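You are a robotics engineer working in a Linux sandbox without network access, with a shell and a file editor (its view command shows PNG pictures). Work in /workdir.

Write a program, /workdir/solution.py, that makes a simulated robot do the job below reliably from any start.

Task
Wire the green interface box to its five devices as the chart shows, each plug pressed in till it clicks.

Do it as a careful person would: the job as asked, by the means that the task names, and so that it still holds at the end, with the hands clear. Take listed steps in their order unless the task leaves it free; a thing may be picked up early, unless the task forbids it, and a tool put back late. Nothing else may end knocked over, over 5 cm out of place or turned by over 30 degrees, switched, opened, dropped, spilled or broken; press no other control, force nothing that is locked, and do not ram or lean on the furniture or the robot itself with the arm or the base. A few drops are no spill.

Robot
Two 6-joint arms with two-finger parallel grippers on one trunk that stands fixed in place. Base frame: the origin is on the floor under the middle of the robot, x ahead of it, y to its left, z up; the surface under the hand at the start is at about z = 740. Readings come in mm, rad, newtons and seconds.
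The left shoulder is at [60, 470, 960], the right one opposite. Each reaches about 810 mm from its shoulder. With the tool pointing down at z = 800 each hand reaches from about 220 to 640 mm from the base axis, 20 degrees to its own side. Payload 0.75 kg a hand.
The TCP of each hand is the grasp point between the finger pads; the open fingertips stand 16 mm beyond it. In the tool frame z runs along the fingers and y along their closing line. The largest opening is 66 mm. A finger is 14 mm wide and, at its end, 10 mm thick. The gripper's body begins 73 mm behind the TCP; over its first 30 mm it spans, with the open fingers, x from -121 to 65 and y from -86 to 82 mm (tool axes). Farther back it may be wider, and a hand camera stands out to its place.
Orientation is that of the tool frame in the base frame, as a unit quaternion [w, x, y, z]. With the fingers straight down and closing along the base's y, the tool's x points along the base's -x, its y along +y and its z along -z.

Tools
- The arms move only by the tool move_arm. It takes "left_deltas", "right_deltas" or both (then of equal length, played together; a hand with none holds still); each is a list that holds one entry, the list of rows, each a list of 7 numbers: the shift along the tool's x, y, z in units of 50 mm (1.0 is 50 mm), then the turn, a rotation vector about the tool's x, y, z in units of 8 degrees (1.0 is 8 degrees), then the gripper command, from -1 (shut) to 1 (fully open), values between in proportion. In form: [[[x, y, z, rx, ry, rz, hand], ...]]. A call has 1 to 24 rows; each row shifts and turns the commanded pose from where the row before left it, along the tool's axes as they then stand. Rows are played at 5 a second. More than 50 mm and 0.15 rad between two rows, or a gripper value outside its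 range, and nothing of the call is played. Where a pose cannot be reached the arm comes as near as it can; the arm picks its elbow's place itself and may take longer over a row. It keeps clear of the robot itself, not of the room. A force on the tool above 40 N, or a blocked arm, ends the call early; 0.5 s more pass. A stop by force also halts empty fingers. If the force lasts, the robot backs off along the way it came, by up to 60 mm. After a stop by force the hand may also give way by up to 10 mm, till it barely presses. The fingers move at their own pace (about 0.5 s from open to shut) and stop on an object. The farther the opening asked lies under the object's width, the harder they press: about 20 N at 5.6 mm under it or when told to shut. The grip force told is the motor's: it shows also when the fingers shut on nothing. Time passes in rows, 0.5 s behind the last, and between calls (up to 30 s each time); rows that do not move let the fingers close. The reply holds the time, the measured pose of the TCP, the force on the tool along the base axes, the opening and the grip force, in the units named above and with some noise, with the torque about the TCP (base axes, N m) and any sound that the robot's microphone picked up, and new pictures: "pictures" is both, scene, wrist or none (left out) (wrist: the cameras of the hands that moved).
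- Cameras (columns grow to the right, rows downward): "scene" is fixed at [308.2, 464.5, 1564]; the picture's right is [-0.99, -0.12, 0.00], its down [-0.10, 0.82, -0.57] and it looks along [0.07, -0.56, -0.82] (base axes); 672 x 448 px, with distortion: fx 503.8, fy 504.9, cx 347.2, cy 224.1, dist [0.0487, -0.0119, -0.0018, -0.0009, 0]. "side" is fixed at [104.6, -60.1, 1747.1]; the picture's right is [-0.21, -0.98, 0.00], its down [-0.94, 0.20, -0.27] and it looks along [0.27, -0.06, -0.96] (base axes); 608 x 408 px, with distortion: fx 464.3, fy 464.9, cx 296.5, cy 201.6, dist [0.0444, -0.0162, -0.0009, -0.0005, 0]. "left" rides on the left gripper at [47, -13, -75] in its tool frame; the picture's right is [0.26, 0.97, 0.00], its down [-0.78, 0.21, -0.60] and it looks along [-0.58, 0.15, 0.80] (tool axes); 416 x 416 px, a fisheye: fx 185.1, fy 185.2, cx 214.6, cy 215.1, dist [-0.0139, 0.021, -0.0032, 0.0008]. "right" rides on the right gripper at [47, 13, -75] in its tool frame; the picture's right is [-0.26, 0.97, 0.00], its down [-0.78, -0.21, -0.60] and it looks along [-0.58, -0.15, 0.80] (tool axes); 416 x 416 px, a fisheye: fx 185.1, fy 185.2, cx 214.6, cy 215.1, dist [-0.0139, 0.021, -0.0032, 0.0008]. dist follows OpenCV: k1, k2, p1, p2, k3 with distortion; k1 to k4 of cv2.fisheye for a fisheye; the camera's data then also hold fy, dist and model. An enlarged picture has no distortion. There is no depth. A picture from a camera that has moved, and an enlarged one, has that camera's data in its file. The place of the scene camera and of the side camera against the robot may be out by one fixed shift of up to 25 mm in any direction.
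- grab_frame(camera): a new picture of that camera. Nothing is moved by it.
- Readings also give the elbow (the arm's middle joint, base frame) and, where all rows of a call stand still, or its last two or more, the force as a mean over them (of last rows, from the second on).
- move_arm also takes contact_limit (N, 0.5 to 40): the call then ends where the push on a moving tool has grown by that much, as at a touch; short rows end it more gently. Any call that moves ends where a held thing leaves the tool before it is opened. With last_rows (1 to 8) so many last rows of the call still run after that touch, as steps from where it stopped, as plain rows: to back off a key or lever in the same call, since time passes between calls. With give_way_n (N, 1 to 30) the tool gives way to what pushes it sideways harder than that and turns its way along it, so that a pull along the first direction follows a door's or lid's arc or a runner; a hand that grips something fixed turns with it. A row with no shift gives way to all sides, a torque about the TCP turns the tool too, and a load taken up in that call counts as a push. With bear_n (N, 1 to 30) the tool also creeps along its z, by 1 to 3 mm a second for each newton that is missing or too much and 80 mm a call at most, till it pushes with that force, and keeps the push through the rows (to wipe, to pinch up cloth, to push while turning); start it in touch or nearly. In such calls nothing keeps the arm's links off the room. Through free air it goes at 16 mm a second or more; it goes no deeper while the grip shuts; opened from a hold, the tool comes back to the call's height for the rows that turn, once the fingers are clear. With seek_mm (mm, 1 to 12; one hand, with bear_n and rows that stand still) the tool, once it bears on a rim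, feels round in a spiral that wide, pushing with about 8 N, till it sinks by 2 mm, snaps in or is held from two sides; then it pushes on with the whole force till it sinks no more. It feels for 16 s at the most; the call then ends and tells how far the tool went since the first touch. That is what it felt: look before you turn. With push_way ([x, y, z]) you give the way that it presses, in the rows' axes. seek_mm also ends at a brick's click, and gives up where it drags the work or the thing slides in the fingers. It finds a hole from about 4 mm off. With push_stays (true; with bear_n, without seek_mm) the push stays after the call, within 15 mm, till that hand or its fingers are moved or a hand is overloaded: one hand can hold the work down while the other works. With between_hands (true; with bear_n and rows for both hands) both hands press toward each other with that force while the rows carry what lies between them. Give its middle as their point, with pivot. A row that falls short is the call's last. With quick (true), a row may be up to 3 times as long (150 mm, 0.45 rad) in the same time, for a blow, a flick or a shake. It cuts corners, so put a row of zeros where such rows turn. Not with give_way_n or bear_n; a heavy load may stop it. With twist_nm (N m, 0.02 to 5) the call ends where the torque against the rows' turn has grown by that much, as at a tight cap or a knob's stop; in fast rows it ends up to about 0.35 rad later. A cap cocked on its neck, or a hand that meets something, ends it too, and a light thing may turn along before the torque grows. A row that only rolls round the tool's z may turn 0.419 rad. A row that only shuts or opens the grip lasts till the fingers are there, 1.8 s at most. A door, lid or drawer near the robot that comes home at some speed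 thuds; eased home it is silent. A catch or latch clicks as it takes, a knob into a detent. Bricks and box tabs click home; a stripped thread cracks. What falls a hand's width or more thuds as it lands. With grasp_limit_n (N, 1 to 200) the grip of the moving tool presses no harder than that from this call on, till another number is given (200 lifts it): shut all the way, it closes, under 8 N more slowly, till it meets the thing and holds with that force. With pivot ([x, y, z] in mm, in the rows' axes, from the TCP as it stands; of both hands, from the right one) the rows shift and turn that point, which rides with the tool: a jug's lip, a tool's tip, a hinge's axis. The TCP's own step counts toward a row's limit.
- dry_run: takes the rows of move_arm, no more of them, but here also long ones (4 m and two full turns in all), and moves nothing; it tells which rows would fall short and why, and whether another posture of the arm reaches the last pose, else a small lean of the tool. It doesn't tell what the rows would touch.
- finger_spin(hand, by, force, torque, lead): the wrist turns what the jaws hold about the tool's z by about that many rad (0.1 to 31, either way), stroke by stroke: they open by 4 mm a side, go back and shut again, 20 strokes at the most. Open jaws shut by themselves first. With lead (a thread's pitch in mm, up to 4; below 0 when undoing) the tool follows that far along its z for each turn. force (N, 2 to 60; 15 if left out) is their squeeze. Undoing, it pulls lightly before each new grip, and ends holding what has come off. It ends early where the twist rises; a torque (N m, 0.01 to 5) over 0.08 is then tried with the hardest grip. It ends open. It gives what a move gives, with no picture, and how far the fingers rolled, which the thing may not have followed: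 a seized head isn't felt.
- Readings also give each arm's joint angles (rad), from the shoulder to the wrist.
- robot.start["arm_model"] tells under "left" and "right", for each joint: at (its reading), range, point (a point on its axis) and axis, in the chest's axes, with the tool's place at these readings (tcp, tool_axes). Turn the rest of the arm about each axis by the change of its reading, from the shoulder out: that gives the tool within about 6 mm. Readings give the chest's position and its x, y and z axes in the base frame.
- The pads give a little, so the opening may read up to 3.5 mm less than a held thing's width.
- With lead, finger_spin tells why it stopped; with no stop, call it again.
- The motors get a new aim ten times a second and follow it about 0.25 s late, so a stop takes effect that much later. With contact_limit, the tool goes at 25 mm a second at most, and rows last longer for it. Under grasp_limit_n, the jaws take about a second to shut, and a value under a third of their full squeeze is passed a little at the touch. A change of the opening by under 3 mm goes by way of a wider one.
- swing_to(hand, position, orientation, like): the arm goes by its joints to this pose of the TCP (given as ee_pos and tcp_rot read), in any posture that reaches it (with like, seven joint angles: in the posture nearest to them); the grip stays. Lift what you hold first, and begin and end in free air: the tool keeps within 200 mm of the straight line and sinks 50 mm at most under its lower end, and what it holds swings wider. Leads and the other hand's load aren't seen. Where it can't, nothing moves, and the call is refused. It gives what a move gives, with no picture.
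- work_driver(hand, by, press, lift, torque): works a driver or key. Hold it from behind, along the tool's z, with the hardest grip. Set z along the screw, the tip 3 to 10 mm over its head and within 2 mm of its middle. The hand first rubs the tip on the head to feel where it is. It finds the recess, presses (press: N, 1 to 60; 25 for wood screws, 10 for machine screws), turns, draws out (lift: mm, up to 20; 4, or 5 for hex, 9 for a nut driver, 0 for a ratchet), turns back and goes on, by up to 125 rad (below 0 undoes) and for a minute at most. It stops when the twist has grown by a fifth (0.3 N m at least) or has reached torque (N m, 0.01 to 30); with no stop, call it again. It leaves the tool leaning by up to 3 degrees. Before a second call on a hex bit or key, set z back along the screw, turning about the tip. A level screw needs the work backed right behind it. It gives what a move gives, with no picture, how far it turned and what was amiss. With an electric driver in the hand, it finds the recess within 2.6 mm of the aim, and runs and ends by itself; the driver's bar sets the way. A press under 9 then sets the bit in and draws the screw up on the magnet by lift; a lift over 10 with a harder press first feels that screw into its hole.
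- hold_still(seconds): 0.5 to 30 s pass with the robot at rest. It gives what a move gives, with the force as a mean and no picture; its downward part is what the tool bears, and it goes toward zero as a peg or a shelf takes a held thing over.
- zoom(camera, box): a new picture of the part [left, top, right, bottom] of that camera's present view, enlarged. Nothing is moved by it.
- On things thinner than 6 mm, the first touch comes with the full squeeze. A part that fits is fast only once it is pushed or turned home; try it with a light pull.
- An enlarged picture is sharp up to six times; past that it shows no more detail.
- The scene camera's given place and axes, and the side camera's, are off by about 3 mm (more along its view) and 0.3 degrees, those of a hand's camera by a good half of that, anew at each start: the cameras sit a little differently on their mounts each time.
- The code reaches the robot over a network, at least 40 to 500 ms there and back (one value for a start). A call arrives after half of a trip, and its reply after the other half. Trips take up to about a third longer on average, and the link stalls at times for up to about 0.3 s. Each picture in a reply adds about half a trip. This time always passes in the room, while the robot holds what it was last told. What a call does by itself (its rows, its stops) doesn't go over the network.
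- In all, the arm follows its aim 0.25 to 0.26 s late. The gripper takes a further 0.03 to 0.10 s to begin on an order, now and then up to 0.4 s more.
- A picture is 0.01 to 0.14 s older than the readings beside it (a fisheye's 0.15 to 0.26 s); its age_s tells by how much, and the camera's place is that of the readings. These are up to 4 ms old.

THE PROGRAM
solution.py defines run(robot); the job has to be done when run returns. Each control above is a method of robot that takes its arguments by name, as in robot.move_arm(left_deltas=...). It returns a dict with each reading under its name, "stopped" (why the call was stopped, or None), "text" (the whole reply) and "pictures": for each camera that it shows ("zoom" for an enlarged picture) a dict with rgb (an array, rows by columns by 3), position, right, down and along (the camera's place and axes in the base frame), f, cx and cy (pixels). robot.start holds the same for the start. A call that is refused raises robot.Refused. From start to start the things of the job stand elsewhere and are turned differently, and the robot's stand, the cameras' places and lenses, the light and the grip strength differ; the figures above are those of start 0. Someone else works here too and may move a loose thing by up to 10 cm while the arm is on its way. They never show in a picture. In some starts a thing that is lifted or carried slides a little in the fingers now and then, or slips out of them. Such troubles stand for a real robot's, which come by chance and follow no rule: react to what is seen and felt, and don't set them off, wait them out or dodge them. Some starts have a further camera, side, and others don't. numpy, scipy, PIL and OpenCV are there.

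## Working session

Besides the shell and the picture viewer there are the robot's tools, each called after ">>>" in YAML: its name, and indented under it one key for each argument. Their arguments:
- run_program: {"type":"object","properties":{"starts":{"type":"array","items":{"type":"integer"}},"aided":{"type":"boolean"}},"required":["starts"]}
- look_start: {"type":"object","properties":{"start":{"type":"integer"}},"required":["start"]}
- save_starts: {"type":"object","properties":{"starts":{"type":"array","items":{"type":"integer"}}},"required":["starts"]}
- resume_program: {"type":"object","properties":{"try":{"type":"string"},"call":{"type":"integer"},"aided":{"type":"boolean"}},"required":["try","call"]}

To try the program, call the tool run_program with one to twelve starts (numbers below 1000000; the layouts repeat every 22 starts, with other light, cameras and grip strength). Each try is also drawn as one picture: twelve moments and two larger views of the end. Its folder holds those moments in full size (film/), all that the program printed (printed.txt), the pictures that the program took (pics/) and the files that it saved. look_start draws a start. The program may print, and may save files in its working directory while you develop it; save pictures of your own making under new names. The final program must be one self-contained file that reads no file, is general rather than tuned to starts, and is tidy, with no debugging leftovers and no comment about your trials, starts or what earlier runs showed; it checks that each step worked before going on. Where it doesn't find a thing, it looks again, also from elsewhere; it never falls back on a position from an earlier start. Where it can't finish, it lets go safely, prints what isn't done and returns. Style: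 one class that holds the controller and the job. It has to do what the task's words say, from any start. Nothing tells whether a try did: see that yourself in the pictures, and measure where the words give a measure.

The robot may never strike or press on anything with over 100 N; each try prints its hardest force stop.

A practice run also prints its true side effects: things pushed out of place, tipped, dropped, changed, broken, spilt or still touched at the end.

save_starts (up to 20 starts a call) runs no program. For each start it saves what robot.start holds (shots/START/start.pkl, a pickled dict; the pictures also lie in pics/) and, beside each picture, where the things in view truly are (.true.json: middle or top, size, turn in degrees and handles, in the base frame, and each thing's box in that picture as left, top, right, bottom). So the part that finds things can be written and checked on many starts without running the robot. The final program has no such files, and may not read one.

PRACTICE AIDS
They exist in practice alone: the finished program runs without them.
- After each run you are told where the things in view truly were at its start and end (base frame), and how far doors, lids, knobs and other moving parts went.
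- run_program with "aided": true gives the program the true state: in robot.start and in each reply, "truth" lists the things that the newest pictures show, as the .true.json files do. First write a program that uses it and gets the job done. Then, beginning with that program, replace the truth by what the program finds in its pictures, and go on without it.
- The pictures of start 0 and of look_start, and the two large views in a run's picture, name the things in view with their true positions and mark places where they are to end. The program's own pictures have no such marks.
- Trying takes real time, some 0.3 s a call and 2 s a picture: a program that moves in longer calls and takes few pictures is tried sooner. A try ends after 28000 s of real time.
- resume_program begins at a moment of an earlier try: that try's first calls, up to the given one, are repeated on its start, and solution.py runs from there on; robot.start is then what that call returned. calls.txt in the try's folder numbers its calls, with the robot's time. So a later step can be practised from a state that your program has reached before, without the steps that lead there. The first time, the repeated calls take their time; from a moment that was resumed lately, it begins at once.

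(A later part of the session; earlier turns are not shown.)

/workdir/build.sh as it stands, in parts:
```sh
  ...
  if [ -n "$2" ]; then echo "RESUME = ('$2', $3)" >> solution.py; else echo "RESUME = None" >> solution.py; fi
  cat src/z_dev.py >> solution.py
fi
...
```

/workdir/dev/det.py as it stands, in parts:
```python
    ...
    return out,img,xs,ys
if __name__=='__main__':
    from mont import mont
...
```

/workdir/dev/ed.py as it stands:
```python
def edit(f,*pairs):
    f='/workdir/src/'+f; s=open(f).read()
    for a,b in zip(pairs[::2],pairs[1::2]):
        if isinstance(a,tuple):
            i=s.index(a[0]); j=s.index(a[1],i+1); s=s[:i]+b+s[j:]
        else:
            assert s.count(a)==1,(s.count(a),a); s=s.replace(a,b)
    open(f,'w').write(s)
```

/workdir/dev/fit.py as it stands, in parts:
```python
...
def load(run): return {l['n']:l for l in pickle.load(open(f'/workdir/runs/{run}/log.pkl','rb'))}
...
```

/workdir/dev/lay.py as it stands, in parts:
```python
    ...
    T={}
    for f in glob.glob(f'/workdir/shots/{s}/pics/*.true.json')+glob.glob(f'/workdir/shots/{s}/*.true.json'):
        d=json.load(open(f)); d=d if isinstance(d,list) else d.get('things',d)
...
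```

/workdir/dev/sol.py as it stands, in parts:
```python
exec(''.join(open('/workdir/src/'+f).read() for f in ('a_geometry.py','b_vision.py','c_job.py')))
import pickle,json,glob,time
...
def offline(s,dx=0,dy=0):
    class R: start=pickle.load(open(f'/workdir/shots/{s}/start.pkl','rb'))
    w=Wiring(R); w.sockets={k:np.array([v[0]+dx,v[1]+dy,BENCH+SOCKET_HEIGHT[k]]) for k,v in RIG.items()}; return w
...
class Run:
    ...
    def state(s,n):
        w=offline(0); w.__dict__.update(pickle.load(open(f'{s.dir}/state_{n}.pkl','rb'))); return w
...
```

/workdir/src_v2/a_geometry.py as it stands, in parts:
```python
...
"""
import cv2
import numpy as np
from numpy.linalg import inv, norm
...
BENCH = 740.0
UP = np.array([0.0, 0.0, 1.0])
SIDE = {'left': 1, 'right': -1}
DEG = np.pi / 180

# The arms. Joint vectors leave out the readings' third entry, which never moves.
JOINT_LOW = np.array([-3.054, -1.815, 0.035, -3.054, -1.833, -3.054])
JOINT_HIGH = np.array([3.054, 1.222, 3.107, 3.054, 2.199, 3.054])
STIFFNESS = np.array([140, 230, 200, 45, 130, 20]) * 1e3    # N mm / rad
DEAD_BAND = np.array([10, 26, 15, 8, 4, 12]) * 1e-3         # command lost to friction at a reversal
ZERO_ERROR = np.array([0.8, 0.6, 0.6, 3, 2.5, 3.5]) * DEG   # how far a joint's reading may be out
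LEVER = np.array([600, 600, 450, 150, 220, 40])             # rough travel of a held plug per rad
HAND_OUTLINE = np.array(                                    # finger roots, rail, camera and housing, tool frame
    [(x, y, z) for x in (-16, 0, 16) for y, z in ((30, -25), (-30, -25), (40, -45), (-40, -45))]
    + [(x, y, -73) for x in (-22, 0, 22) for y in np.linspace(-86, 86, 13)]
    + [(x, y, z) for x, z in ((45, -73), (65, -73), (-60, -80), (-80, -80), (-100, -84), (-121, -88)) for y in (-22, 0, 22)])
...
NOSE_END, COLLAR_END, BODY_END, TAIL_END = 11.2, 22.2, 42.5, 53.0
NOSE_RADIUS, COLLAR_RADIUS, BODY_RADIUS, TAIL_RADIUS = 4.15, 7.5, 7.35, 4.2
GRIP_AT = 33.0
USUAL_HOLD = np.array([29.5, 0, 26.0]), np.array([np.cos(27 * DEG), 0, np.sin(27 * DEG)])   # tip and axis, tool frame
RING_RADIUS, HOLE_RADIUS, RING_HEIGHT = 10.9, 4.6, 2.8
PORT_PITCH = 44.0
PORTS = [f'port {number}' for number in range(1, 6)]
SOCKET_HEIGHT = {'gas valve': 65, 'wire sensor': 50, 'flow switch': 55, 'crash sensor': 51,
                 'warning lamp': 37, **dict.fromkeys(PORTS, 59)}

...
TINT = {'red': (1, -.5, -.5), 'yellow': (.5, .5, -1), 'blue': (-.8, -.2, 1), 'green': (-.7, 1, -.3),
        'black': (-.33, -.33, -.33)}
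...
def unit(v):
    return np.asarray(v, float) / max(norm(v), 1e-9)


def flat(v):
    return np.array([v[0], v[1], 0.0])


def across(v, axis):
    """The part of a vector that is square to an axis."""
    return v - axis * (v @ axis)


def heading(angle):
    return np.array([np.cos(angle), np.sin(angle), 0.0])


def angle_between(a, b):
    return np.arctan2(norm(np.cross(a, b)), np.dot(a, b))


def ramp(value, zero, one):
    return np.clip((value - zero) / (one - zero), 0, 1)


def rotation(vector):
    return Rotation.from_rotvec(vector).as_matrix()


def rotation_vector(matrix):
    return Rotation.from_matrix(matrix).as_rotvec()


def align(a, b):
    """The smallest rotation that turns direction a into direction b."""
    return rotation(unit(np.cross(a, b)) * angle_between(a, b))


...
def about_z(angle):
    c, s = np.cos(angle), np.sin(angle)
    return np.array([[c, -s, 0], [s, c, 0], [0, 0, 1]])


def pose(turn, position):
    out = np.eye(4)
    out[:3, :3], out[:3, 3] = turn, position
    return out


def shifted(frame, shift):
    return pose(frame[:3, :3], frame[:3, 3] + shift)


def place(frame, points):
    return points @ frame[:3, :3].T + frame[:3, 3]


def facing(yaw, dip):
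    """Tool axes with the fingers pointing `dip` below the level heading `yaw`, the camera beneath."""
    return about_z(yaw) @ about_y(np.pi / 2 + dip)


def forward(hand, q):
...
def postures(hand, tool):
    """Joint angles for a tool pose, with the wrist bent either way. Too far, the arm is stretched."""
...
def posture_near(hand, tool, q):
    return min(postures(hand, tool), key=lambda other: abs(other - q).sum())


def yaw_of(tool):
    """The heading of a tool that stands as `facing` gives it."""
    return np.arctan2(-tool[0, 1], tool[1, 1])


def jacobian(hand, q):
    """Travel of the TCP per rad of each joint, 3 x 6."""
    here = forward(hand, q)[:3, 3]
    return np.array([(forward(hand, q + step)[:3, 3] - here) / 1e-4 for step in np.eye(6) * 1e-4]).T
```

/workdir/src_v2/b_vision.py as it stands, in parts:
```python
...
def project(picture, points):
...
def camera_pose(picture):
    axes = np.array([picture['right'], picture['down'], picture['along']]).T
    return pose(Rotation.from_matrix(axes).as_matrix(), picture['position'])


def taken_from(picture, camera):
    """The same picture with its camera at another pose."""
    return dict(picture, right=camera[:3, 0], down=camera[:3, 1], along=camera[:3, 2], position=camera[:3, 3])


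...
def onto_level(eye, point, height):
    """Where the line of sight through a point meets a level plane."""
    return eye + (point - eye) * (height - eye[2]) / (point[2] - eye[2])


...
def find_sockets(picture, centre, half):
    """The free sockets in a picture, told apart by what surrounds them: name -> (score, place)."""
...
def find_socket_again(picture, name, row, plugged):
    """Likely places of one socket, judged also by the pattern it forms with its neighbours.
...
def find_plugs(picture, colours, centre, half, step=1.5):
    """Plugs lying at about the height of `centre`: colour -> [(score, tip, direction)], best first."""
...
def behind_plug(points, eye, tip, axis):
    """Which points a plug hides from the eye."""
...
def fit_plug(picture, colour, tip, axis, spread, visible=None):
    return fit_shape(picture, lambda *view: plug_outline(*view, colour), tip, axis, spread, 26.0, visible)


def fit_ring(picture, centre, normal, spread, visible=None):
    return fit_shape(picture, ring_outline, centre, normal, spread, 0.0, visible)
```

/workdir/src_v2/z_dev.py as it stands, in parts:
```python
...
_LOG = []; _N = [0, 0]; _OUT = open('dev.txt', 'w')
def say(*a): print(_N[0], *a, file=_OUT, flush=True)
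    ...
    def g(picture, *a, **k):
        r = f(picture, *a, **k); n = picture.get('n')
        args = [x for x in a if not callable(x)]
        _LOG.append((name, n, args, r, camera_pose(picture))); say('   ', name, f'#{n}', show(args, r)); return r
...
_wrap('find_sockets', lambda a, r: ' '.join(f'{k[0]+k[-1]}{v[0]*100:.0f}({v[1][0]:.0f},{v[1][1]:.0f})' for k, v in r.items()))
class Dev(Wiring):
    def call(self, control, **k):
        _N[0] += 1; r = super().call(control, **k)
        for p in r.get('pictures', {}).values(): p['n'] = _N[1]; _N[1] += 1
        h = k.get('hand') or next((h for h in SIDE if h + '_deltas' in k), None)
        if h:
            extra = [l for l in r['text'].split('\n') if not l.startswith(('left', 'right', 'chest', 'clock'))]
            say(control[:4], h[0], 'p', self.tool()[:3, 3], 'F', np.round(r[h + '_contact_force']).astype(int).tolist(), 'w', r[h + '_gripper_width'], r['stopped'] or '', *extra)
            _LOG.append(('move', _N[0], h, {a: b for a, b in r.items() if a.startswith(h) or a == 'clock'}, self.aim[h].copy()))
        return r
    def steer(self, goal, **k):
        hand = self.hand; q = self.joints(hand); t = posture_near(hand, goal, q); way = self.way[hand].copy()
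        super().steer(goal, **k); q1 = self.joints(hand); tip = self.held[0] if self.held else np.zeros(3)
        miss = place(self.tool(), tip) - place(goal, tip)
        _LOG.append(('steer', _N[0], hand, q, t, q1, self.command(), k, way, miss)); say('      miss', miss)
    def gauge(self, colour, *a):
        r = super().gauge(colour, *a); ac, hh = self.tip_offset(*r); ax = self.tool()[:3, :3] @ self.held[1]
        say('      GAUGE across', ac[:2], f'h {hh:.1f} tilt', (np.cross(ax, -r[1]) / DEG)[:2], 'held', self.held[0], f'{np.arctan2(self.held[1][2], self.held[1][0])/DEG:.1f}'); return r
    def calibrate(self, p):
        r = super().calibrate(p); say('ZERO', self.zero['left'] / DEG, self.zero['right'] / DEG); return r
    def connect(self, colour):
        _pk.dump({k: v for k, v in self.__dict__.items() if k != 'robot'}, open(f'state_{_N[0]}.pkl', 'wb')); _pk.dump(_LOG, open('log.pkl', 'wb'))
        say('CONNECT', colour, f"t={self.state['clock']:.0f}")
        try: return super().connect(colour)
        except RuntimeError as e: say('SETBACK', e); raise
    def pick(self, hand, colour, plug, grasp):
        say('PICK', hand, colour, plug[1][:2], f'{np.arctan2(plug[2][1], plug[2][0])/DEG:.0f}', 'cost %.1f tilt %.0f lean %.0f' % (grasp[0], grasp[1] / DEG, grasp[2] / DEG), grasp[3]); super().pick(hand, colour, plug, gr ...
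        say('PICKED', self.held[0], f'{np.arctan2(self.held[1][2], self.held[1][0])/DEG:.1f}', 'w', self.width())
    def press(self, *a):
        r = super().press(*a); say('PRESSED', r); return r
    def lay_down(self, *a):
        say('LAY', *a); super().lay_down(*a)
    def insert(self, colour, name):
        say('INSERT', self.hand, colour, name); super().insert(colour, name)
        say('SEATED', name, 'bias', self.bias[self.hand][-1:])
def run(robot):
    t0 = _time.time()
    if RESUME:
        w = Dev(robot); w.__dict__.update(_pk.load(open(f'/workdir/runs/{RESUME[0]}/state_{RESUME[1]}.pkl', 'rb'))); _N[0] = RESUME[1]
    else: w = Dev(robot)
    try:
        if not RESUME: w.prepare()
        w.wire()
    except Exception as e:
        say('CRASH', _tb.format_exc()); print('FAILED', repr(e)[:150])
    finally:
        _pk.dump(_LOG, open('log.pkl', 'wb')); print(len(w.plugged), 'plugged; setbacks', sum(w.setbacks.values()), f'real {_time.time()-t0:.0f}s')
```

```bash
cd /workdir; cat > src/c_job.py <<'E'
# ---------------------------------------------------------------- the controller and the job

class Wiring:
    """Drives the two arms and wires the box. A step that fails raises RuntimeError and is tried again."""

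    def __init__(self, robot):
        self.robot = robot
        self.state = robot.start
        self.aim = {hand: self.read_pose(hand) for hand in SIDE}
        self.opening = dict.fromkeys(SIDE, 66.0)
        self.lens = {hand: robot.start['pictures'][hand] for hand in SIDE}
        self.mount = {hand: inv(self.read_pose(hand)) @ camera_pose(self.lens[hand]) for hand in SIDE}
        self.zero = {hand: np.zeros(6) for hand in SIDE}        # true joint angles less their readings
        self.way = {hand: np.ones(6) for hand in SIDE}          # each joint's last direction
        self.lag = {hand: np.zeros(6) for hand in SIDE}         # and how far it then trailed its command
        self.bias = {hand: [] for hand in SIDE}                 # how far off its hole an entered nose seemed
        self.hand = 'left'      # the hand at work
        self.parked = set()
        self.holds = {}         # hand -> (tip, axis) of the plug in it, in tool axes
        self.sounds = set()
        self.sockets = {}       # name -> place
        self.leads = {}         # colour -> (port, device)
        self.loose = {}         # colour -> [(score, tip, direction)] as last seen
        self.plugged = {}       # socket name -> colour
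        self.setbacks = {}      # colour -> failed steps
        self.misses = []        # grasps that failed: (tip, hand, style)
        self.tried = []         # approaches that were used: (socket name, yaw)
        self.front = 0.0        # x up to which the bench is known to reach toward the robot

    @property
    def held(self):
        return self.holds[self.hand]

    # ------------------------------------------------------------ readings and pictures

    def call(self, control, **arguments):
        try:
            reply = getattr(self.robot, control)(**arguments)
        except self.robot.Refused as refusal:
            raise RuntimeError(f'{control} was refused: {refusal}') from refusal
        if 'left_ee_pos' in reply:
            self.state = reply
        for line in reply['text'].splitlines():
            self.sounds.update(sound for sound in ('snap', 'click', 'pop') if 'heard' in line and sound in line)
        return reply

    def read_pose(self, hand):
        w, x, y, z = self.state[f'{hand}_tcp_rot']
        return pose(Rotation.from_quat([x, y, z, w]).as_matrix(), self.state[f'{hand}_ee_pos'])

    def joints(self, hand, read=None):
        """The true joint angles that go with a pose as the robot reads it, by default the present one."""
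        read = self.read_pose(hand) if read is None else read
        return posture_near(hand, read, np.delete(self.state[f'{hand}_joint angles'], 2)) + self.zero[hand]

    def command(self, hand):
        return self.joints(hand, self.aim[hand])

    def tool(self):
        return forward(self.hand, self.joints(self.hand))

    def gripping(self):
        return self.opening[self.hand] == 0 and 10 < self.state[f'{self.hand}_gripper_width'] < 17

    def take(self, control, **arguments):
        """A picture from the working hand, with the joint angles at which it was taken."""
        hand = self.hand
        picture, = self.call(control, camera=hand, **arguments)['pictures'].values()
        q = self.joints(hand, camera_pose(picture) @ inv(self.mount[hand]))
        return dict(taken_from(picture, forward(hand, q) @ self.mount[hand]), hand=hand, joints=q)

    def zoom(self, point, radius):
        """An enlarged picture of what lies round a point."""
        view = taken_from(self.lens[self.hand], self.tool() @ self.mount[self.hand])
        half = int(np.clip(view['f'] * radius / norm(point - view['position']), 34, 100))
        size = np.array(view['rgb'].shape[1::-1])
        column, row = np.clip(project(view, point), half, size - 1 - half).astype(int).tolist()
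        return self.take('zoom', box=[column - half, row - half, column + half, row + half])

    # ------------------------------------------------------------ moving

    def reach(self, hand, tools):
        """The postures along a short way, their least leeway, and the wrist's least bend."""
        first = postures(hand, tools[0])[0]
        stages = np.array([posture_near(hand, tool, first) for tool in tools])
        read = stages - self.zero[hand]
        nearest = min(place(forward(hand, q), HAND_OUTLINE)[:, 0].min() for q in read)
        room = min((read - JOINT_LOW).min(), (JOINT_HIGH - read).min(), read[:, 2].min() - 0.4,
                   1.6 - abs(stages - first).max(), (nearest - STAND_FRONT) / 100)
        return stages, room, read[:, 4].min()

    def move(self, hands, control, **arguments):
        self.parked -= set(hands)
        stopped = self.call(control, **arguments)['stopped']
        if stopped:
            self.aim.update({hand: self.read_pose(hand) for hand in hands})
            raise RuntimeError(f'the arm was {stopped}')

    def rows(self, hand, commands):
        """The rows that lead an arm's command through the given postures."""
        rows = []
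        for q in commands:
            goal = forward(hand, q - self.zero[hand])
            step = inv(self.aim[hand]) @ goal
            turn = rotation_vector(step[:3, :3])
            count = int(max(norm(step[:3, 3]) / 45, norm(turn) / 0.14)) + 1
            for i in range(count):
                shift = rotation(turn * i / count).T @ step[:3, 3] / count
                rows.append(np.r_[shift / 50, turn / count / (8 * DEG), self.opening[hand] / 33 - 1].tolist())
            self.aim[hand] = goal
        return rows

    def play(self, paths):
        """Play paths of postures, one for each hand that moves and all of one length."""
        rows = {f'{hand}_deltas': self.rows(hand, path) for hand, path in paths.items()}
        for first in range(0, max(map(len, rows.values())), 24):
            self.move(paths, 'move_arm', **{name: [part[first:first + 24]] for name, part in rows.items()})

    def fingers(self, opening):
        self.opening[self.hand] = opening
        self.play({self.hand: [self.command(self.hand)] * 3})

    def note_lag(self, hand, before, want):
        """Note how far the joints that went the way they should trail their command."""
        q = self.joints(hand)
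        moved = (q - before) * want * LEVER > 0.6
        self.way[hand] = np.where(moved, want, self.way[hand])
        self.lag[hand] = np.where(moved, self.command(hand) - q, self.lag[hand])

    def use(self, hand):
        """Make this the working hand. The other one is parked unless it holds a plug."""
        other, = set(SIDE) - {hand}
        if other not in self.holds:
            self.park(other)
        self.hand = hand

    def park(self, hand):
        if hand not in self.parked:
            self.swing(hand, self.view_posture(hand, [270, 440 * SIDE[hand], 1070], 30))
            self.parked.add(hand)

    def swing(self, hand, q):
        """Go through free air to a posture."""
        before, read = self.joints(hand), q - self.zero[hand]
        goal = forward(hand, read)
        x, y, z, w = Rotation.from_matrix(goal[:3, :3]).as_quat().tolist()
        self.move([hand], 'swing_to', hand=hand, position=goal[:3, 3].tolist(), orientation=[w, x, y, z],
                  like=np.insert(read, 2, 0).tolist())
        self.aim[hand] = goal
        self.note_lag(hand, before, np.sign(q - before) * (abs(q - before) > 0.04))

    def backed_off(self, hand, q):
        """The posture a little way behind another one, along the fingers."""
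        tool = forward(hand, q)
        for back in (80, 40):
            stages, room, bend = self.reach(hand, (tool, shifted(tool, -back * tool[:3, 2])))
            if room > 0.03 and bend > 0.12:
                return stages[-1]
        return q

    def route(self, hand, end):
        """The corners of a plug's way to a posture: well in front of the sockets, tilting in its lead's plane."""
        start = self.command(hand)
        first, last = self.backed_off(hand, start), self.backed_off(hand, end)
        halfway = (first + last) / 2
        lying, upright = sorted((forward(hand, q) for q in (first, last)), key=lambda tool: tool[2, 2])
        middle = np.clip((lying[:3, 3] + upright[:3, 3]) / 2, [0, -999, BENCH + 150], [self.row_x() - 160, 999, 9999])
        turn = (yaw_of(upright) - yaw_of(lying) + np.pi) % (2 * np.pi) - np.pi
        shares = (0.2, 0.45, 0.7) if upright[2, 2] - lying[2, 2] > 0.2 else ()
        for axes in [facing(yaw_of(lying) + share * turn, 32 * DEG) for share in shares] + [forward(hand, halfway)[:3, :3]]:
            (via,), room, bend = self.reach(hand, [pose(axes, middle)])
            if room > 0.1 and bend > 0.3 and abs(via - halfway).max() < 1.7:
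                return np.array([start, first, via, last, end])
        return np.array([start, first, halfway, last, end])

    def carry(self, ends):
        """Take the held plugs to their postures, in step if there are two."""
        routes = {hand: self.route(hand, end) for hand, end in ends.items()}
        lengths = np.max([abs(np.diff(route, axis=0)) @ np.maximum(LEVER / 30, 1 / 0.135) for route in routes.values()], 0)
        self.play({hand: np.vstack([np.linspace(a, b, int(length) + 2)[1:] for a, b, length in zip(route, route[1:], lengths)])
                   for hand, route in routes.items()})
        for hand, (*_, last, end) in routes.items():
            if abs(self.joints(hand) - end).max() > 0.15:
                self.aim.update({hand: self.read_pose(hand) for hand in ends})
                raise RuntimeError(f'the {hand} arm has fallen short')
            self.note_lag(hand, last, np.sign(end - last) * (abs(end - last) > 0.04))

    def steer(self, goal, pace=15.0, touching=False):
        """Bring the tool to a pose, leading each joint by what its friction swallows."""
        hand, q, here = self.hand, self.joints(self.hand), self.tool()
        step, lag = posture_near(hand, goal, q) - q, self.command(hand) - q
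        reverses = np.sign(step) != self.way[hand]
        want = np.sign(step) * (abs(step) * LEVER > np.where(reverses, 0.6, 0.15))
        needed = self.lag[hand] + reverses * want * DEAD_BAND
        lead = lag + 0.85 * want * np.maximum(want * (needed - lag), 0)
        turn, shift = rotation_vector(here[:3, :3].T @ goal[:3, :3]), goal[:3, 3] - here[:3, 3]
        count = int(max(norm(shift) / pace, norm(turn) / 0.08)) + 1
        path = [q]
        for share in np.arange(1, count + 1) / count:
            stage = pose(here[:3, :3] @ rotation(turn * share), here[:3, 3] + share * shift)
            path.append(posture_near(hand, stage, path[-1]))
        self.play({hand: path[1:] + lead})
        if not touching:
            self.note_lag(hand, q, want)

    def shift(self, shift, pace, touching=False):
        self.steer(shifted(self.tool(), shift), pace, touching)

    def relax(self):
        """Take back whatever the arm presses with."""
        hand = self.hand
        self.play({hand: [self.joints(hand) + self.lag[hand] - 0.5 * self.way[hand] * DEAD_BAND]})

    def view_posture(self, hand, eye, ahead):
        """The posture with the camera at `eye` and the bench `ahead` of it clear of the fingers."""
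        axes = facing(0, np.arctan2(eye[2] - BENCH - 30, ahead) + 3 * DEG) @ about_z(15 * DEG * SIDE[hand])
        return postures(hand, pose(axes, eye - axes @ self.mount[hand][:3, 3]))[0]

    # ------------------------------------------------------------ looking about

    def stand_over(self, x, y, ahead):
        self.use('left' if y > 0 else 'right')
        self.swing(self.hand, self.view_posture(self.hand, [x, y, 1035], ahead))

    def look(self, x, y, ahead):
        self.stand_over(x, y, ahead)
        return self.take('grab_frame')

    @staticmethod
    def sockets_in(picture):
        return find_sockets(picture, np.array([530, picture['position'][1], BENCH + 55]), (120, 330))

    @staticmethod
    def plugs_in(picture, colours):
        return find_plugs(picture, colours, np.array([370, picture['position'][1], BENCH + BODY_RADIUS]), (210, 300))

    def calibrate(self, pictures):
        """Find the joints' zero errors that make all pictures agree on where things lie."""
        marks = []
        for picture in pictures:
            marks.append({name: point for name, (_, point) in self.sockets_in(picture).items()})
            for colour, plugs in self.plugs_in(picture, list(TINT)).items():
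                marks[-1].update({(colour, direction[1] > 0): tip - GRIP_AT * direction
                                  for score, tip, direction in plugs[::-1] if score > 0.55})

        def cameras(x):
            zero = dict(zip(SIDE, x.reshape(2, 6) * ZERO_ERROR))
            return [forward(p['hand'], p['joints'] + zero[p['hand']]) @ self.mount[p['hand']] for p in pictures]

        def misfit(x):
            spots = {}
            for picture, camera, seen in zip(pictures, cameras(x), marks):
                change = camera @ inv(camera_pose(picture))
                for name, point in seen.items():
                    spots.setdefault(name, []).append(onto_level(camera[:3, 3], place(change, point), point[2])[:2])
            gaps = [(a - b) / 3 for group in spots.values() for i, a in enumerate(group) for b in group[:i]]
            return np.concatenate([x, *gaps])

        x = np.zeros(12)
        for loss in ('soft_l1', 'cauchy'):
            x = least_squares(misfit, x, loss=loss).x
        self.zero = dict(zip(SIDE, x.reshape(2, 6) * ZERO_ERROR))
        return [taken_from(picture, camera) for picture, camera in zip(pictures, cameras(x))]

    def survey(self):
        """Look over the bench with both hands and note the sockets and the plugs."""
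        views = ((350, 60, 190), (370, 270, 170), (310, 290, 40), (300, 110, 60))
        pictures = self.calibrate([self.look(x, y * side, ahead) for side in (1, -1) for x, y, ahead in views])
        for picture in pictures:
            self.note_plugs(picture, list(TINT))
        self.front = min([plug[1][0] for plugs in self.loose.values() for plug in plugs] + [330])
        merits, more = {}, [(400, 380), (330, 170), (330, -170), (400, -400), (410, -80)]
        while pictures or (more and len(self.sockets) < len(SOCKET_HEIGHT)):
            picture = pictures.pop() if pictures else self.look(*more.pop(), 150)
            found = self.sockets_in(picture)
            for name, (score, point) in found.items():
                middle = found['port 3'][1] if name in PORTS else point
                merit = (0.5 if name in PORTS else min(score, 0.5)) - norm(middle - picture['position']) / 1000
                if merit > merits.get(name, -9):
                    merits[name], self.sockets[name] = merit, point

    def read_chart(self):
        middle = self.sockets['port 3']
        self.stand_over(middle[0] - 170, min(middle[1] - 60, -60), 1200)
        self.take('grab_frame')
        self.zoom(middle + [190, 0, 70], 999)
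        self.leads = {'red': ('port 1', 'crash sensor'), 'yellow': ('port 2', 'gas valve'),
                      'blue': ('port 3', 'wire sensor'), 'black': ('port 4', 'warning lamp'),
                      'green': ('port 5', 'flow switch')}

    def free_ends(self, colour):
        return [name for name in self.leads[colour] if name not in self.plugged]

    def row_x(self):
        return np.median([point[0] for point in self.sockets.values()])

    def note_plugs(self, picture, colours, least=0.45):
        """Update the loose plugs from a picture of the bench."""
        eye = picture['position']
        for colour, plugs in self.plugs_in(picture, colours).items():
            seated = [self.sockets[name] + 25 * UP for name in self.plugged if self.plugged[name] == colour]
            fresh = [(score - norm(tip - eye) / 2000, tip, direction) for score, tip, direction in plugs if score > least
                     and all(angle_between(tip - 30 * direction - eye, point - eye) > 5 * DEG for point in seated)]
            merged = []
            for plug in sorted(fresh + self.loose.get(colour, []), key=lambda plug: -plug[0]):
                if all(norm(plug[1] - other[1]) > 80 for other in merged):
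                    merged.append(plug)
            self.loose[colour] = merged[:2 - len(seated)]

    def search(self, colour):
        """Look where a lead's free plugs were last seen, then elsewhere till they are found."""
        before = [np.clip(abs(tip[1]) - 40, 90, 430) * np.sign(tip[1]) for _, tip, _ in self.loose[colour]]
        others = sorted((280, -280, 90, -90, 430, -430), key=lambda y: min((abs(y - near) for near in before), default=0))
        self.loose[colour] = []
        for least, back, ahead in ((0.45, 235, 40), (0.3, 160, 70)):
            for count, y in enumerate(before + others, 1):
                self.note_plugs(self.look(self.row_x() - back, y, ahead), [colour], least)
                if count >= len(before) and len(self.loose[colour]) == len(self.free_ends(colour)):
                    return
            if self.loose[colour]:
                return
        raise RuntimeError(f'no {colour} plug is in sight')

    # ------------------------------------------------------------ planning

    def clearance(self, tool):
        """The least gap between the gripper's body and the bench or the things on it."""
        posts = []
        for name, point in self.sockets.items():
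            posts.append((point[0] - 11, point[1], 44, point[2]) if name in PORTS else (*point[:2], 28, point[2]))
            if name == 'warning lamp':
                posts.append((point[0] + 40, point[1], 22, point[2] + 50))
            if name in self.plugged:
                posts.append((*point[:2], 8, point[2] + 90))
        posts, points = np.array(posts), place(tool, HAND_OUTLINE)
        beside = norm(points[:, None, :2] - posts[:, :2], axis=2) - posts[:, 2]
        return min(np.maximum(beside, points[:, None, 2] - posts[:, 3]).min(), points[:, 2].min() - BENCH)

    @staticmethod
    def grasp_pose(tip, direction, tilt, lean=0.0, skew=0.0):
        """The fingers astride a lying plug, slanted toward its tip, their ends level with its underside.

        lean tips the hand to one side; skew turns it against the plug, which swings round as the fingers shut.
        """
        yaw = np.arctan2(direction[1], direction[0]) + skew
        axes = rotation(lean * heading(yaw)) @ facing(yaw + np.pi, np.pi / 2 + tilt)
        return pose(axes, tip - GRIP_AT * direction - 10.5 * axes[:, 2])

    def grasps(self, hand, tip, direction, tilts):
        """Ways to take a plug that have not failed there, best first: (cost, style, posture above it)."""
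        out, missed = [], [style for where, who, style in self.misses if who == hand and norm(where - tip) < 25]
        for angles in product(tilts, (0, 8, -8), (0, 17, -17, 34, -34, 50, -50)):
            tilt, lean, skew = style = tuple(np.array(angles) * DEG)
            tool = self.grasp_pose(tip, direction, *style)
            stages, room, bend = self.reach(hand, (tool, shifted(tool, 40 * UP), shifted(tool, -110 * tool[:3, 2])))
            gap, failures = self.clearance(tool), sum(abs(tilt - other[0]) < 7 * DEG for other in missed)
            if room > 0.03 and bend > 0.12 and gap > 4 and failures < 3:
                cost = (4 * abs(lean) + 3 * abs(tilt - 27 * DEG) + 2 * abs(skew) + 2 * skew ** 2 + 2 * ramp(gap, 20, 0)
                        + ramp(room, 0.2, 0) + ramp(bend, 0.4, 0.1) + 2 * missed.count(style))
                out.append((cost, style, stages[-1]))
        return sorted(out, key=cost_of)

    @staticmethod
    def over_socket(point, normal, yaw, held, height):
        """The tool's pose with the held plug's tip `height` over a socket and its axis in line."""
        tip, axis = held
        axes = facing(yaw, np.arctan2(axis[2], axis[0]))
        axes = align(axes @ axis, -normal) @ axes
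        return pose(axes, point + height * normal - axes @ tip)

    def approaches(self, hand, name, held):
        """Ways to come at a socket that leave room for the other hand, best first: (cost, yaw, posture before it)."""
        out, point = [], self.sockets[name]
        for yaw in np.arange(-40, 25, 8) * DEG * SIDE[hand]:
            tool = self.over_socket(point, UP, yaw, held, -NOSE_END)
            stages, room, bend = self.reach(hand, (tool, shifted(tool, 45 * UP), shifted(tool, -70 * tool[:3, 2]),
                                                   shifted(tool, 62 * UP - 28 * heading(yaw))))
            gap = self.clearance(tool)
            if room > 0.1 and bend > 0.2 and gap > 0:
                cost = (2 * yaw ** 2 + 2 * ramp(gap, 20, 0) + ramp(room, 0.4, 0.1) + 2 * ramp(bend, 0.55, 0.2)
                        + 2 * sum(name == tried and abs(yaw - other) < 10 * DEG for tried, other in self.tried))
                out.append((cost, yaw, stages[-1]))
        return sorted(out, key=cost_of)

    @staticmethod
    def carry_cost(hand, start, end):
        """A long turn twists the lead."""
        path = [forward(hand, q)[:3, :3] for q in np.linspace(start, end, 5)]
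        return 0.8 * sum(norm(rotation_vector(a.T @ b)) for a, b in zip(path, path[1:])) + 0.1 * abs(end - start).sum()

    def plan(self, hands, tip, direction, name):
        """The best way to take a plug straight to a socket: (cost, hand, grasp). No way costs 15."""
        options = [(15, None, None)]
        for hand in hands:
            approaches = self.approaches(hand, name, USUAL_HOLD)[:4]
            for grasp in self.grasps(hand, tip, direction, TILTS_TO_PLUG)[:3] if approaches else ():
                options += [(grasp[0] + approach[0] + self.carry_cost(hand, grasp[-1], approach[-1]), hand, grasp)
                            for approach in approaches]
        return min(options, key=cost_of)

    def plan_both(self, colour):
        """A plug for each hand, the harder one first, if that can be done: [(hand, plug, grasp, socket name)]."""
        plugs = sorted(self.loose[colour], key=lambda plug: -plug[1][1])
        names = sorted(self.free_ends(colour), key=lambda name: -self.sockets[name][1])
        if len(plugs) < 2 or plugs[0][1][1] - plugs[1][1][1] < 440:
            return []
        tasks = [(hand, plug, self.plan([hand], *plug[1:], name)[2], name) for hand, plug, name in zip(SIDE, plugs, names)]
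        return sorted(tasks, key=lambda task: -task[2][0]) if all(task[2] for task in tasks) else []

    def choose_end(self, colour):
        """Which of a lead's plugs goes into which socket next, so that the other one is drawn along, not pushed."""
        options, ends, plugs = [], self.free_ends(colour), self.loose[colour]
        for plug, name in product(plugs, ends):
            total = self.plan(SIDE, *plug[1:], name)[0] + norm(plug[1] - self.sockets[name]) / 150
            for other, last in zip([p for p in plugs if p is not plug], [n for n in ends if n != name]):
                away = flat(other[1] - self.sockets[name])
                drawn, pushed = max(norm(away) - 420, 0), max(360 - norm(away), 0)
                tip, direction = other[1] + (pushed - drawn) * unit(away), unit(unit(away) + 0.3 * other[2])
                total += (0.5 * self.plan(SIDE, tip, direction, last)[0] + norm(other[1] - self.sockets[last]) / 150
                          + drawn / 100 + pushed / 25)
            options.append((total, plug, name))
        return min(options, key=cost_of)[1:]

    def plan_one(self, colour):
        """One plug for one hand. With no socket named, it is only to be laid at a better place."""
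        plug, name = self.choose_end(colour)
        _, hand, grasp = self.plan(SIDE, *plug[1:], name)
        if hand:
            return [(hand, plug, grasp, name)]
        ways = [(grasp[0] + self.resting_place(colour, hand, grasp[-1], USUAL_HOLD)[0], hand, grasp)
                for hand in SIDE for grasp in self.grasps(hand, *plug[1:], TILTS_TO_MOVE)[:1]]
        if not ways:
            raise RuntimeError(f'no hand can take the {colour} plug')
        _, hand, grasp = min(ways, key=cost_of)
        return [(hand, plug, grasp, None)]

    def laying_pose(self, tip, direction, held):
        axes = self.grasp_pose(tip, direction, np.clip(np.arctan2(held[1][2], held[1][0]), -0.3, 0.55))[:3, :3]
        return pose(axes, tip - axes @ held[0])

    def resting_place(self, colour, hand, start, held):
        """Where a hand can lay a plug so that it can be taken to a socket: (cost, posture above, pose)."""
        here = forward(hand, start)[:3, 3]
        ends = [self.sockets[name] for name in self.leads[colour] if name in self.plugged]
        ends += [self.read_pose(other)[:3, 3] for other in self.holds if other != hand]
        ends += sorted((tip for _, tip, _ in self.loose[colour]), key=lambda tip: -norm(tip - here))
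        anchor = ends[0] if ends else np.array([self.row_x(), 0, 0])
        span = 350 if len(self.free_ends(colour)) == 1 else 470
        others = [tip - GRIP_AT * direction for other, plugs in self.loose.items() if other != colour
                  for _, tip, direction in plugs]
        spots = []
        for x, y in product(np.arange(max(self.front, 260), self.row_x() - 120, 30), range(-420, 421, 40)):
            spot = np.array([x, y, BENCH + BODY_RADIUS])
            crowding = sum(ramp(norm(spot - other), 90, 40) for other in others)
            spots.append((abs(norm(flat(spot - anchor)) - span) / 25 + 3 * crowding + norm(spot - here) / 200, spot))
        options = [(99, None, None)]
        for cost, spot in sorted(spots, key=cost_of)[:20]:
            direction = unit(flat(spot - anchor))
            tip = spot + GRIP_AT * direction
            tool = self.laying_pose(tip, direction, held)
            stages, room, bend = self.reach(hand, (tool, shifted(tool, -70 * tool[:3, 2]), shifted(tool, 40 * UP)))
            if room > 0.03 and bend > 0.12 and self.clearance(tool) > 4:
                onward = min(self.plan(SIDE, tip, direction, name)[0] for name in self.free_ends(colour))
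                options.append((cost + self.carry_cost(hand, start, stages[-1]) + onward, stages[-1], tool))
        return min(options, key=cost_of)

    # ------------------------------------------------------------ taking a plug and laying it down

    def measure_lying(self, colour, tip, direction, spread):
        tip, direction, quality = fit_plug(self.zoom(tip - 24 * direction, 40), colour, tip, direction, spread)
        if quality < 0.25:
            raise RuntimeError(f'the {colour} plug is not seen clearly')
        return tip, direction

    def pick(self, hand, colour, plug, grasp):
        (_, tip, direction), (_, style, above) = plug, grasp
        self.use(hand)
        self.misses.append((tip, hand, style))
        self.swing(hand, above)
        near = find_plugs(self.take('grab_frame'), [colour], tip - GRIP_AT * direction, (80, 80), 1.2)[colour]
        near = [other for other in near if other[0] > 0.25 and norm(other[1] - tip) < 40 and other[2] @ direction > 0.9]
        if not near:
            raise RuntimeError(f'the {colour} plug is no longer where it was seen')
        tip, direction = self.measure_lying(colour, *near[0][1:], (2.5, 10, 5, 4))
        self.misses.pop()
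        grasps = self.grasps(hand, tip, direction, TILTS_TO_PLUG if style[0] > 20 * DEG else TILTS_TO_MOVE)
        self.misses.append((tip, hand, grasps[0][1] if grasps else style))
        if not grasps:
            raise RuntimeError(f'the {hand} hand cannot take the {colour} plug')
        if grasps[0][1] != style:
            _, style, above = grasps[0]
            self.swing(hand, above)
        self.opening[hand] = 24 + 0.6 * abs(style[2]) / DEG
        for back in (55, 20):
            goal = self.grasp_pose(tip, direction, *style)
            self.steer(shifted(goal, -back * goal[:3, 2]))
            tip, direction = self.measure_lying(colour, tip, direction, (2, 4, 3, 2))
        goal = self.grasp_pose(tip, direction, *style)
        for back, most in ((11, 5), (5, 5), (-1.5, 7.5)):
            self.steer(shifted(goal, -back * goal[:3, 2]), pace=3, touching=True)
            if (goal - self.tool())[:3, 3] @ goal[:3, 2] - back > most:
                raise RuntimeError(f'something bars the way to the {colour} plug')
        tool, turned = self.tool(), about_z(style[2]) @ direction
        self.fingers(0)
        self.holds[hand] = (place(inv(tool), tip + GRIP_AT * (turned - direction)) * [1, 0, 1],
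                            unit(tool[:3, :3].T @ turned * [1, 0, 1]))
        self.shift(40 * UP, pace=10)
        self.inspect(colour)
        self.misses.pop()

    def inspect(self, colour):
        middle = place(self.tool(), self.held[0] - 20 * self.held[1])
        self.measure_held(self.zoom(middle, 34), colour, (2.5, 3, 5, 2))

    def measure_held(self, picture, colour, spread, visible=None):
        """Measure the plug in the fingers, searching wider if it has slid."""
        if not self.gripping():
            raise RuntimeError(f'the {colour} plug is not in the fingers')
        tool, fits = forward(self.hand, picture['joints']), []
        for trial in (spread, (5, 4, 10, 2.5)):
            fits.append(fit_plug(picture, colour, place(tool, self.held[0]), tool[:3, :3] @ self.held[1], trial, visible))
            if fits[-1][2] > 0.45:
                break
        tip, axis, quality = max(fits, key=lambda fit: fit[2])
        if quality < 0.25:
            raise RuntimeError(f'the {colour} plug is not seen in the fingers')
        self.holds[self.hand] = place(inv(tool), tip), tool[:3, :3].T @ axis

    def lay_down(self, colour, in_place):
        """Lay the held plug on the bench: straight down if it has only just been lifted, else at a good place."""
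        tool = self.tool()
        tip, direction = place(tool, self.held[0]), tool[:3, :3] @ self.held[1]
        if in_place and tip[2] < BENCH + 70 and direction[2] > -0.5:
            tool = shifted(tool, (BENCH + BODY_RADIUS - (tip - GRIP_AT * direction)[2]) * UP)
        else:
            _, above, tool = self.resting_place(colour, self.hand, self.joints(self.hand), self.held)
            if above is None:
                raise RuntimeError(f'there is no place to lay the {colour} plug')
            self.carry({self.hand: above})
        self.steer(shifted(tool, 12 * UP))
        self.steer(shifted(tool, -1.5 * UP), pace=3, touching=True)
        self.loose[colour].append((0, place(tool, self.held[0]), tool[:3, :3] @ self.held[1]))
        self.let_go()

    def let_go(self):
        self.holds.pop(self.hand, None)
        self.fingers(max(self.opening[self.hand], 27))
        back = -self.tool()[:3, 2]
        self.shift(30 * back, pace=8)
        self.shift(80 * back + 30 * UP, pace=20)
        self.park(self.hand)

    # ------------------------------------------------------------ plugging it in

    def check_hold(self, hand):
        tip, axis = self.holds[hand]
        if not (14 * DEG < np.arctan2(axis[2], axis[0]) < 50 * DEG and 23 < (tip - [0, 0, 10.5]) @ axis < 45):
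            raise RuntimeError(f'the plug sits badly in the {hand} hand')

    def bring(self, targets):
        """Carry each hand's plug to just in front of its socket. Gives the hands' headings."""
        yaws, ends = {}, {}
        for hand, name in targets.items():
            self.check_hold(hand)
            ways = [(cost + self.carry_cost(hand, self.joints(hand), end), yaw, end)
                    for cost, yaw, end in self.approaches(hand, name, self.holds[hand])]
            if not ways:
                raise RuntimeError(f'{name} cannot be reached with the plug held so')
            _, yaws[hand], ends[hand] = min(ways, key=cost_of)
            self.tried.append((name, yaws[hand]))
        self.carry(ends)
        return yaws

    def locate(self, name):
        """The socket's place and axis as the working hand sees them."""
        row = {other: self.sockets[other] for other in (PORTS if name in PORTS else [name])}
        for spot in [*find_socket_again(self.take('grab_frame'), name, row, self.plugged), self.sockets[name]]:
            point, normal, quality = fit_ring(self.zoom(spot, 28), spot, UP, (3.5, 6, 1.5, 1.5))
            if quality > 0.33:
                return point, normal
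        raise RuntimeError(f'{name} is not seen clearly')

    def gauge(self, colour, point, normal, slack=1.0):
        """Measure plug and socket in one picture. Gives the socket's place and axis."""
        top, bottom = place(self.tool(), self.held[0] - 45 * self.held[1]), point - 10 * normal
        picture = self.zoom((top + bottom) / 2, 0.5 * norm(top - bottom) + 2)
        self.measure_held(picture, colour, (1.5, 1.5, 2.5, 1), lambda points: (points - point) @ normal > 0.5)
        tool = forward(self.hand, picture['joints'])
        tip, axis = place(tool, self.held[0]), tool[:3, :3] @ self.held[1]
        found, turned, quality = fit_ring(picture, point, normal, (slack, 1.5 * slack, 1.0, 1.0),
                                          lambda points: ~behind_plug(points, picture['position'], tip, axis))
        return (found, unit(turned + normal)) if quality > 0.25 else (point, normal)

    def tip_offset(self, point, normal, back=0.0):
        """The held plug, `back` from its tip, against the socket: (offset from its axis, height)."""
        offset = place(self.tool(), self.held[0] - back * self.held[1]) - point
        bias = np.sum(self.bias[self.hand], 0) / (len(self.bias[self.hand]) + 0.3)
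        return across(offset, normal) - bias, offset @ normal

    def insert(self, hand, colour, name, yaw):
        self.use(hand)
        point, normal = self.locate(name)
        self.steer(self.over_socket(point, normal, yaw, self.held, 27))
        point, normal = self.gauge(colour, point, normal, 2.5)
        for ahead in (0, 1.2, -1.2, 0, 2.2, -2.2):
            self.check_hold(hand)
            self.steer(self.over_socket(point, normal, yaw, self.held, 12), pace=8)
            point, normal = self.lower(colour, *self.gauge(colour, point, normal, 1.5), ahead * heading(yaw))
            if self.press(colour, point, normal, ahead * heading(yaw)):
                self.plugged[name] = colour
                self.let_go()
                return
            self.shift((16 - self.tip_offset(point, normal)[1]) * normal, pace=6)
            point, normal = self.gauge(colour, point, normal, 1.5)
        raise RuntimeError(f'the {colour} plug does not go into {name}')

    def lower(self, colour, point, normal, trial):
        """Bring the nose down to the mouth of the hole, centring it step by step."""
        for step in range(6):
            offset, height = self.tip_offset(point, normal)
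            miss = norm(offset - trial)
            if height < 1.8 or (height < 6 and miss < 0.7 + 0.15 * step):
                break
            self.shift(trial - offset - max(0.6 * (height - 3), 0.7) * normal, pace=3)
            point, normal = self.gauge(colour, point, normal)
        offset, height = self.tip_offset(point, normal)
        self.shift(trial - offset - (height + 2) * normal, pace=2, touching=True)
        return point, normal

    def press(self, colour, point, normal, trial):
        """Press along the socket's axis, a few newtons at a time. Tells whether the plug clicked home."""
        hand = self.hand
        travel = jacobian(hand, self.joints(hand))
        compliance = travel @ (travel / STIFFNESS).T
        self.sounds -= CLICKS
        for step in range(14):
            offset, _ = self.tip_offset(point, normal, min(11 * step, GRIP_AT))
            force = -2.2 * normal - 0.7 * np.linalg.solve(compliance, offset - trial)
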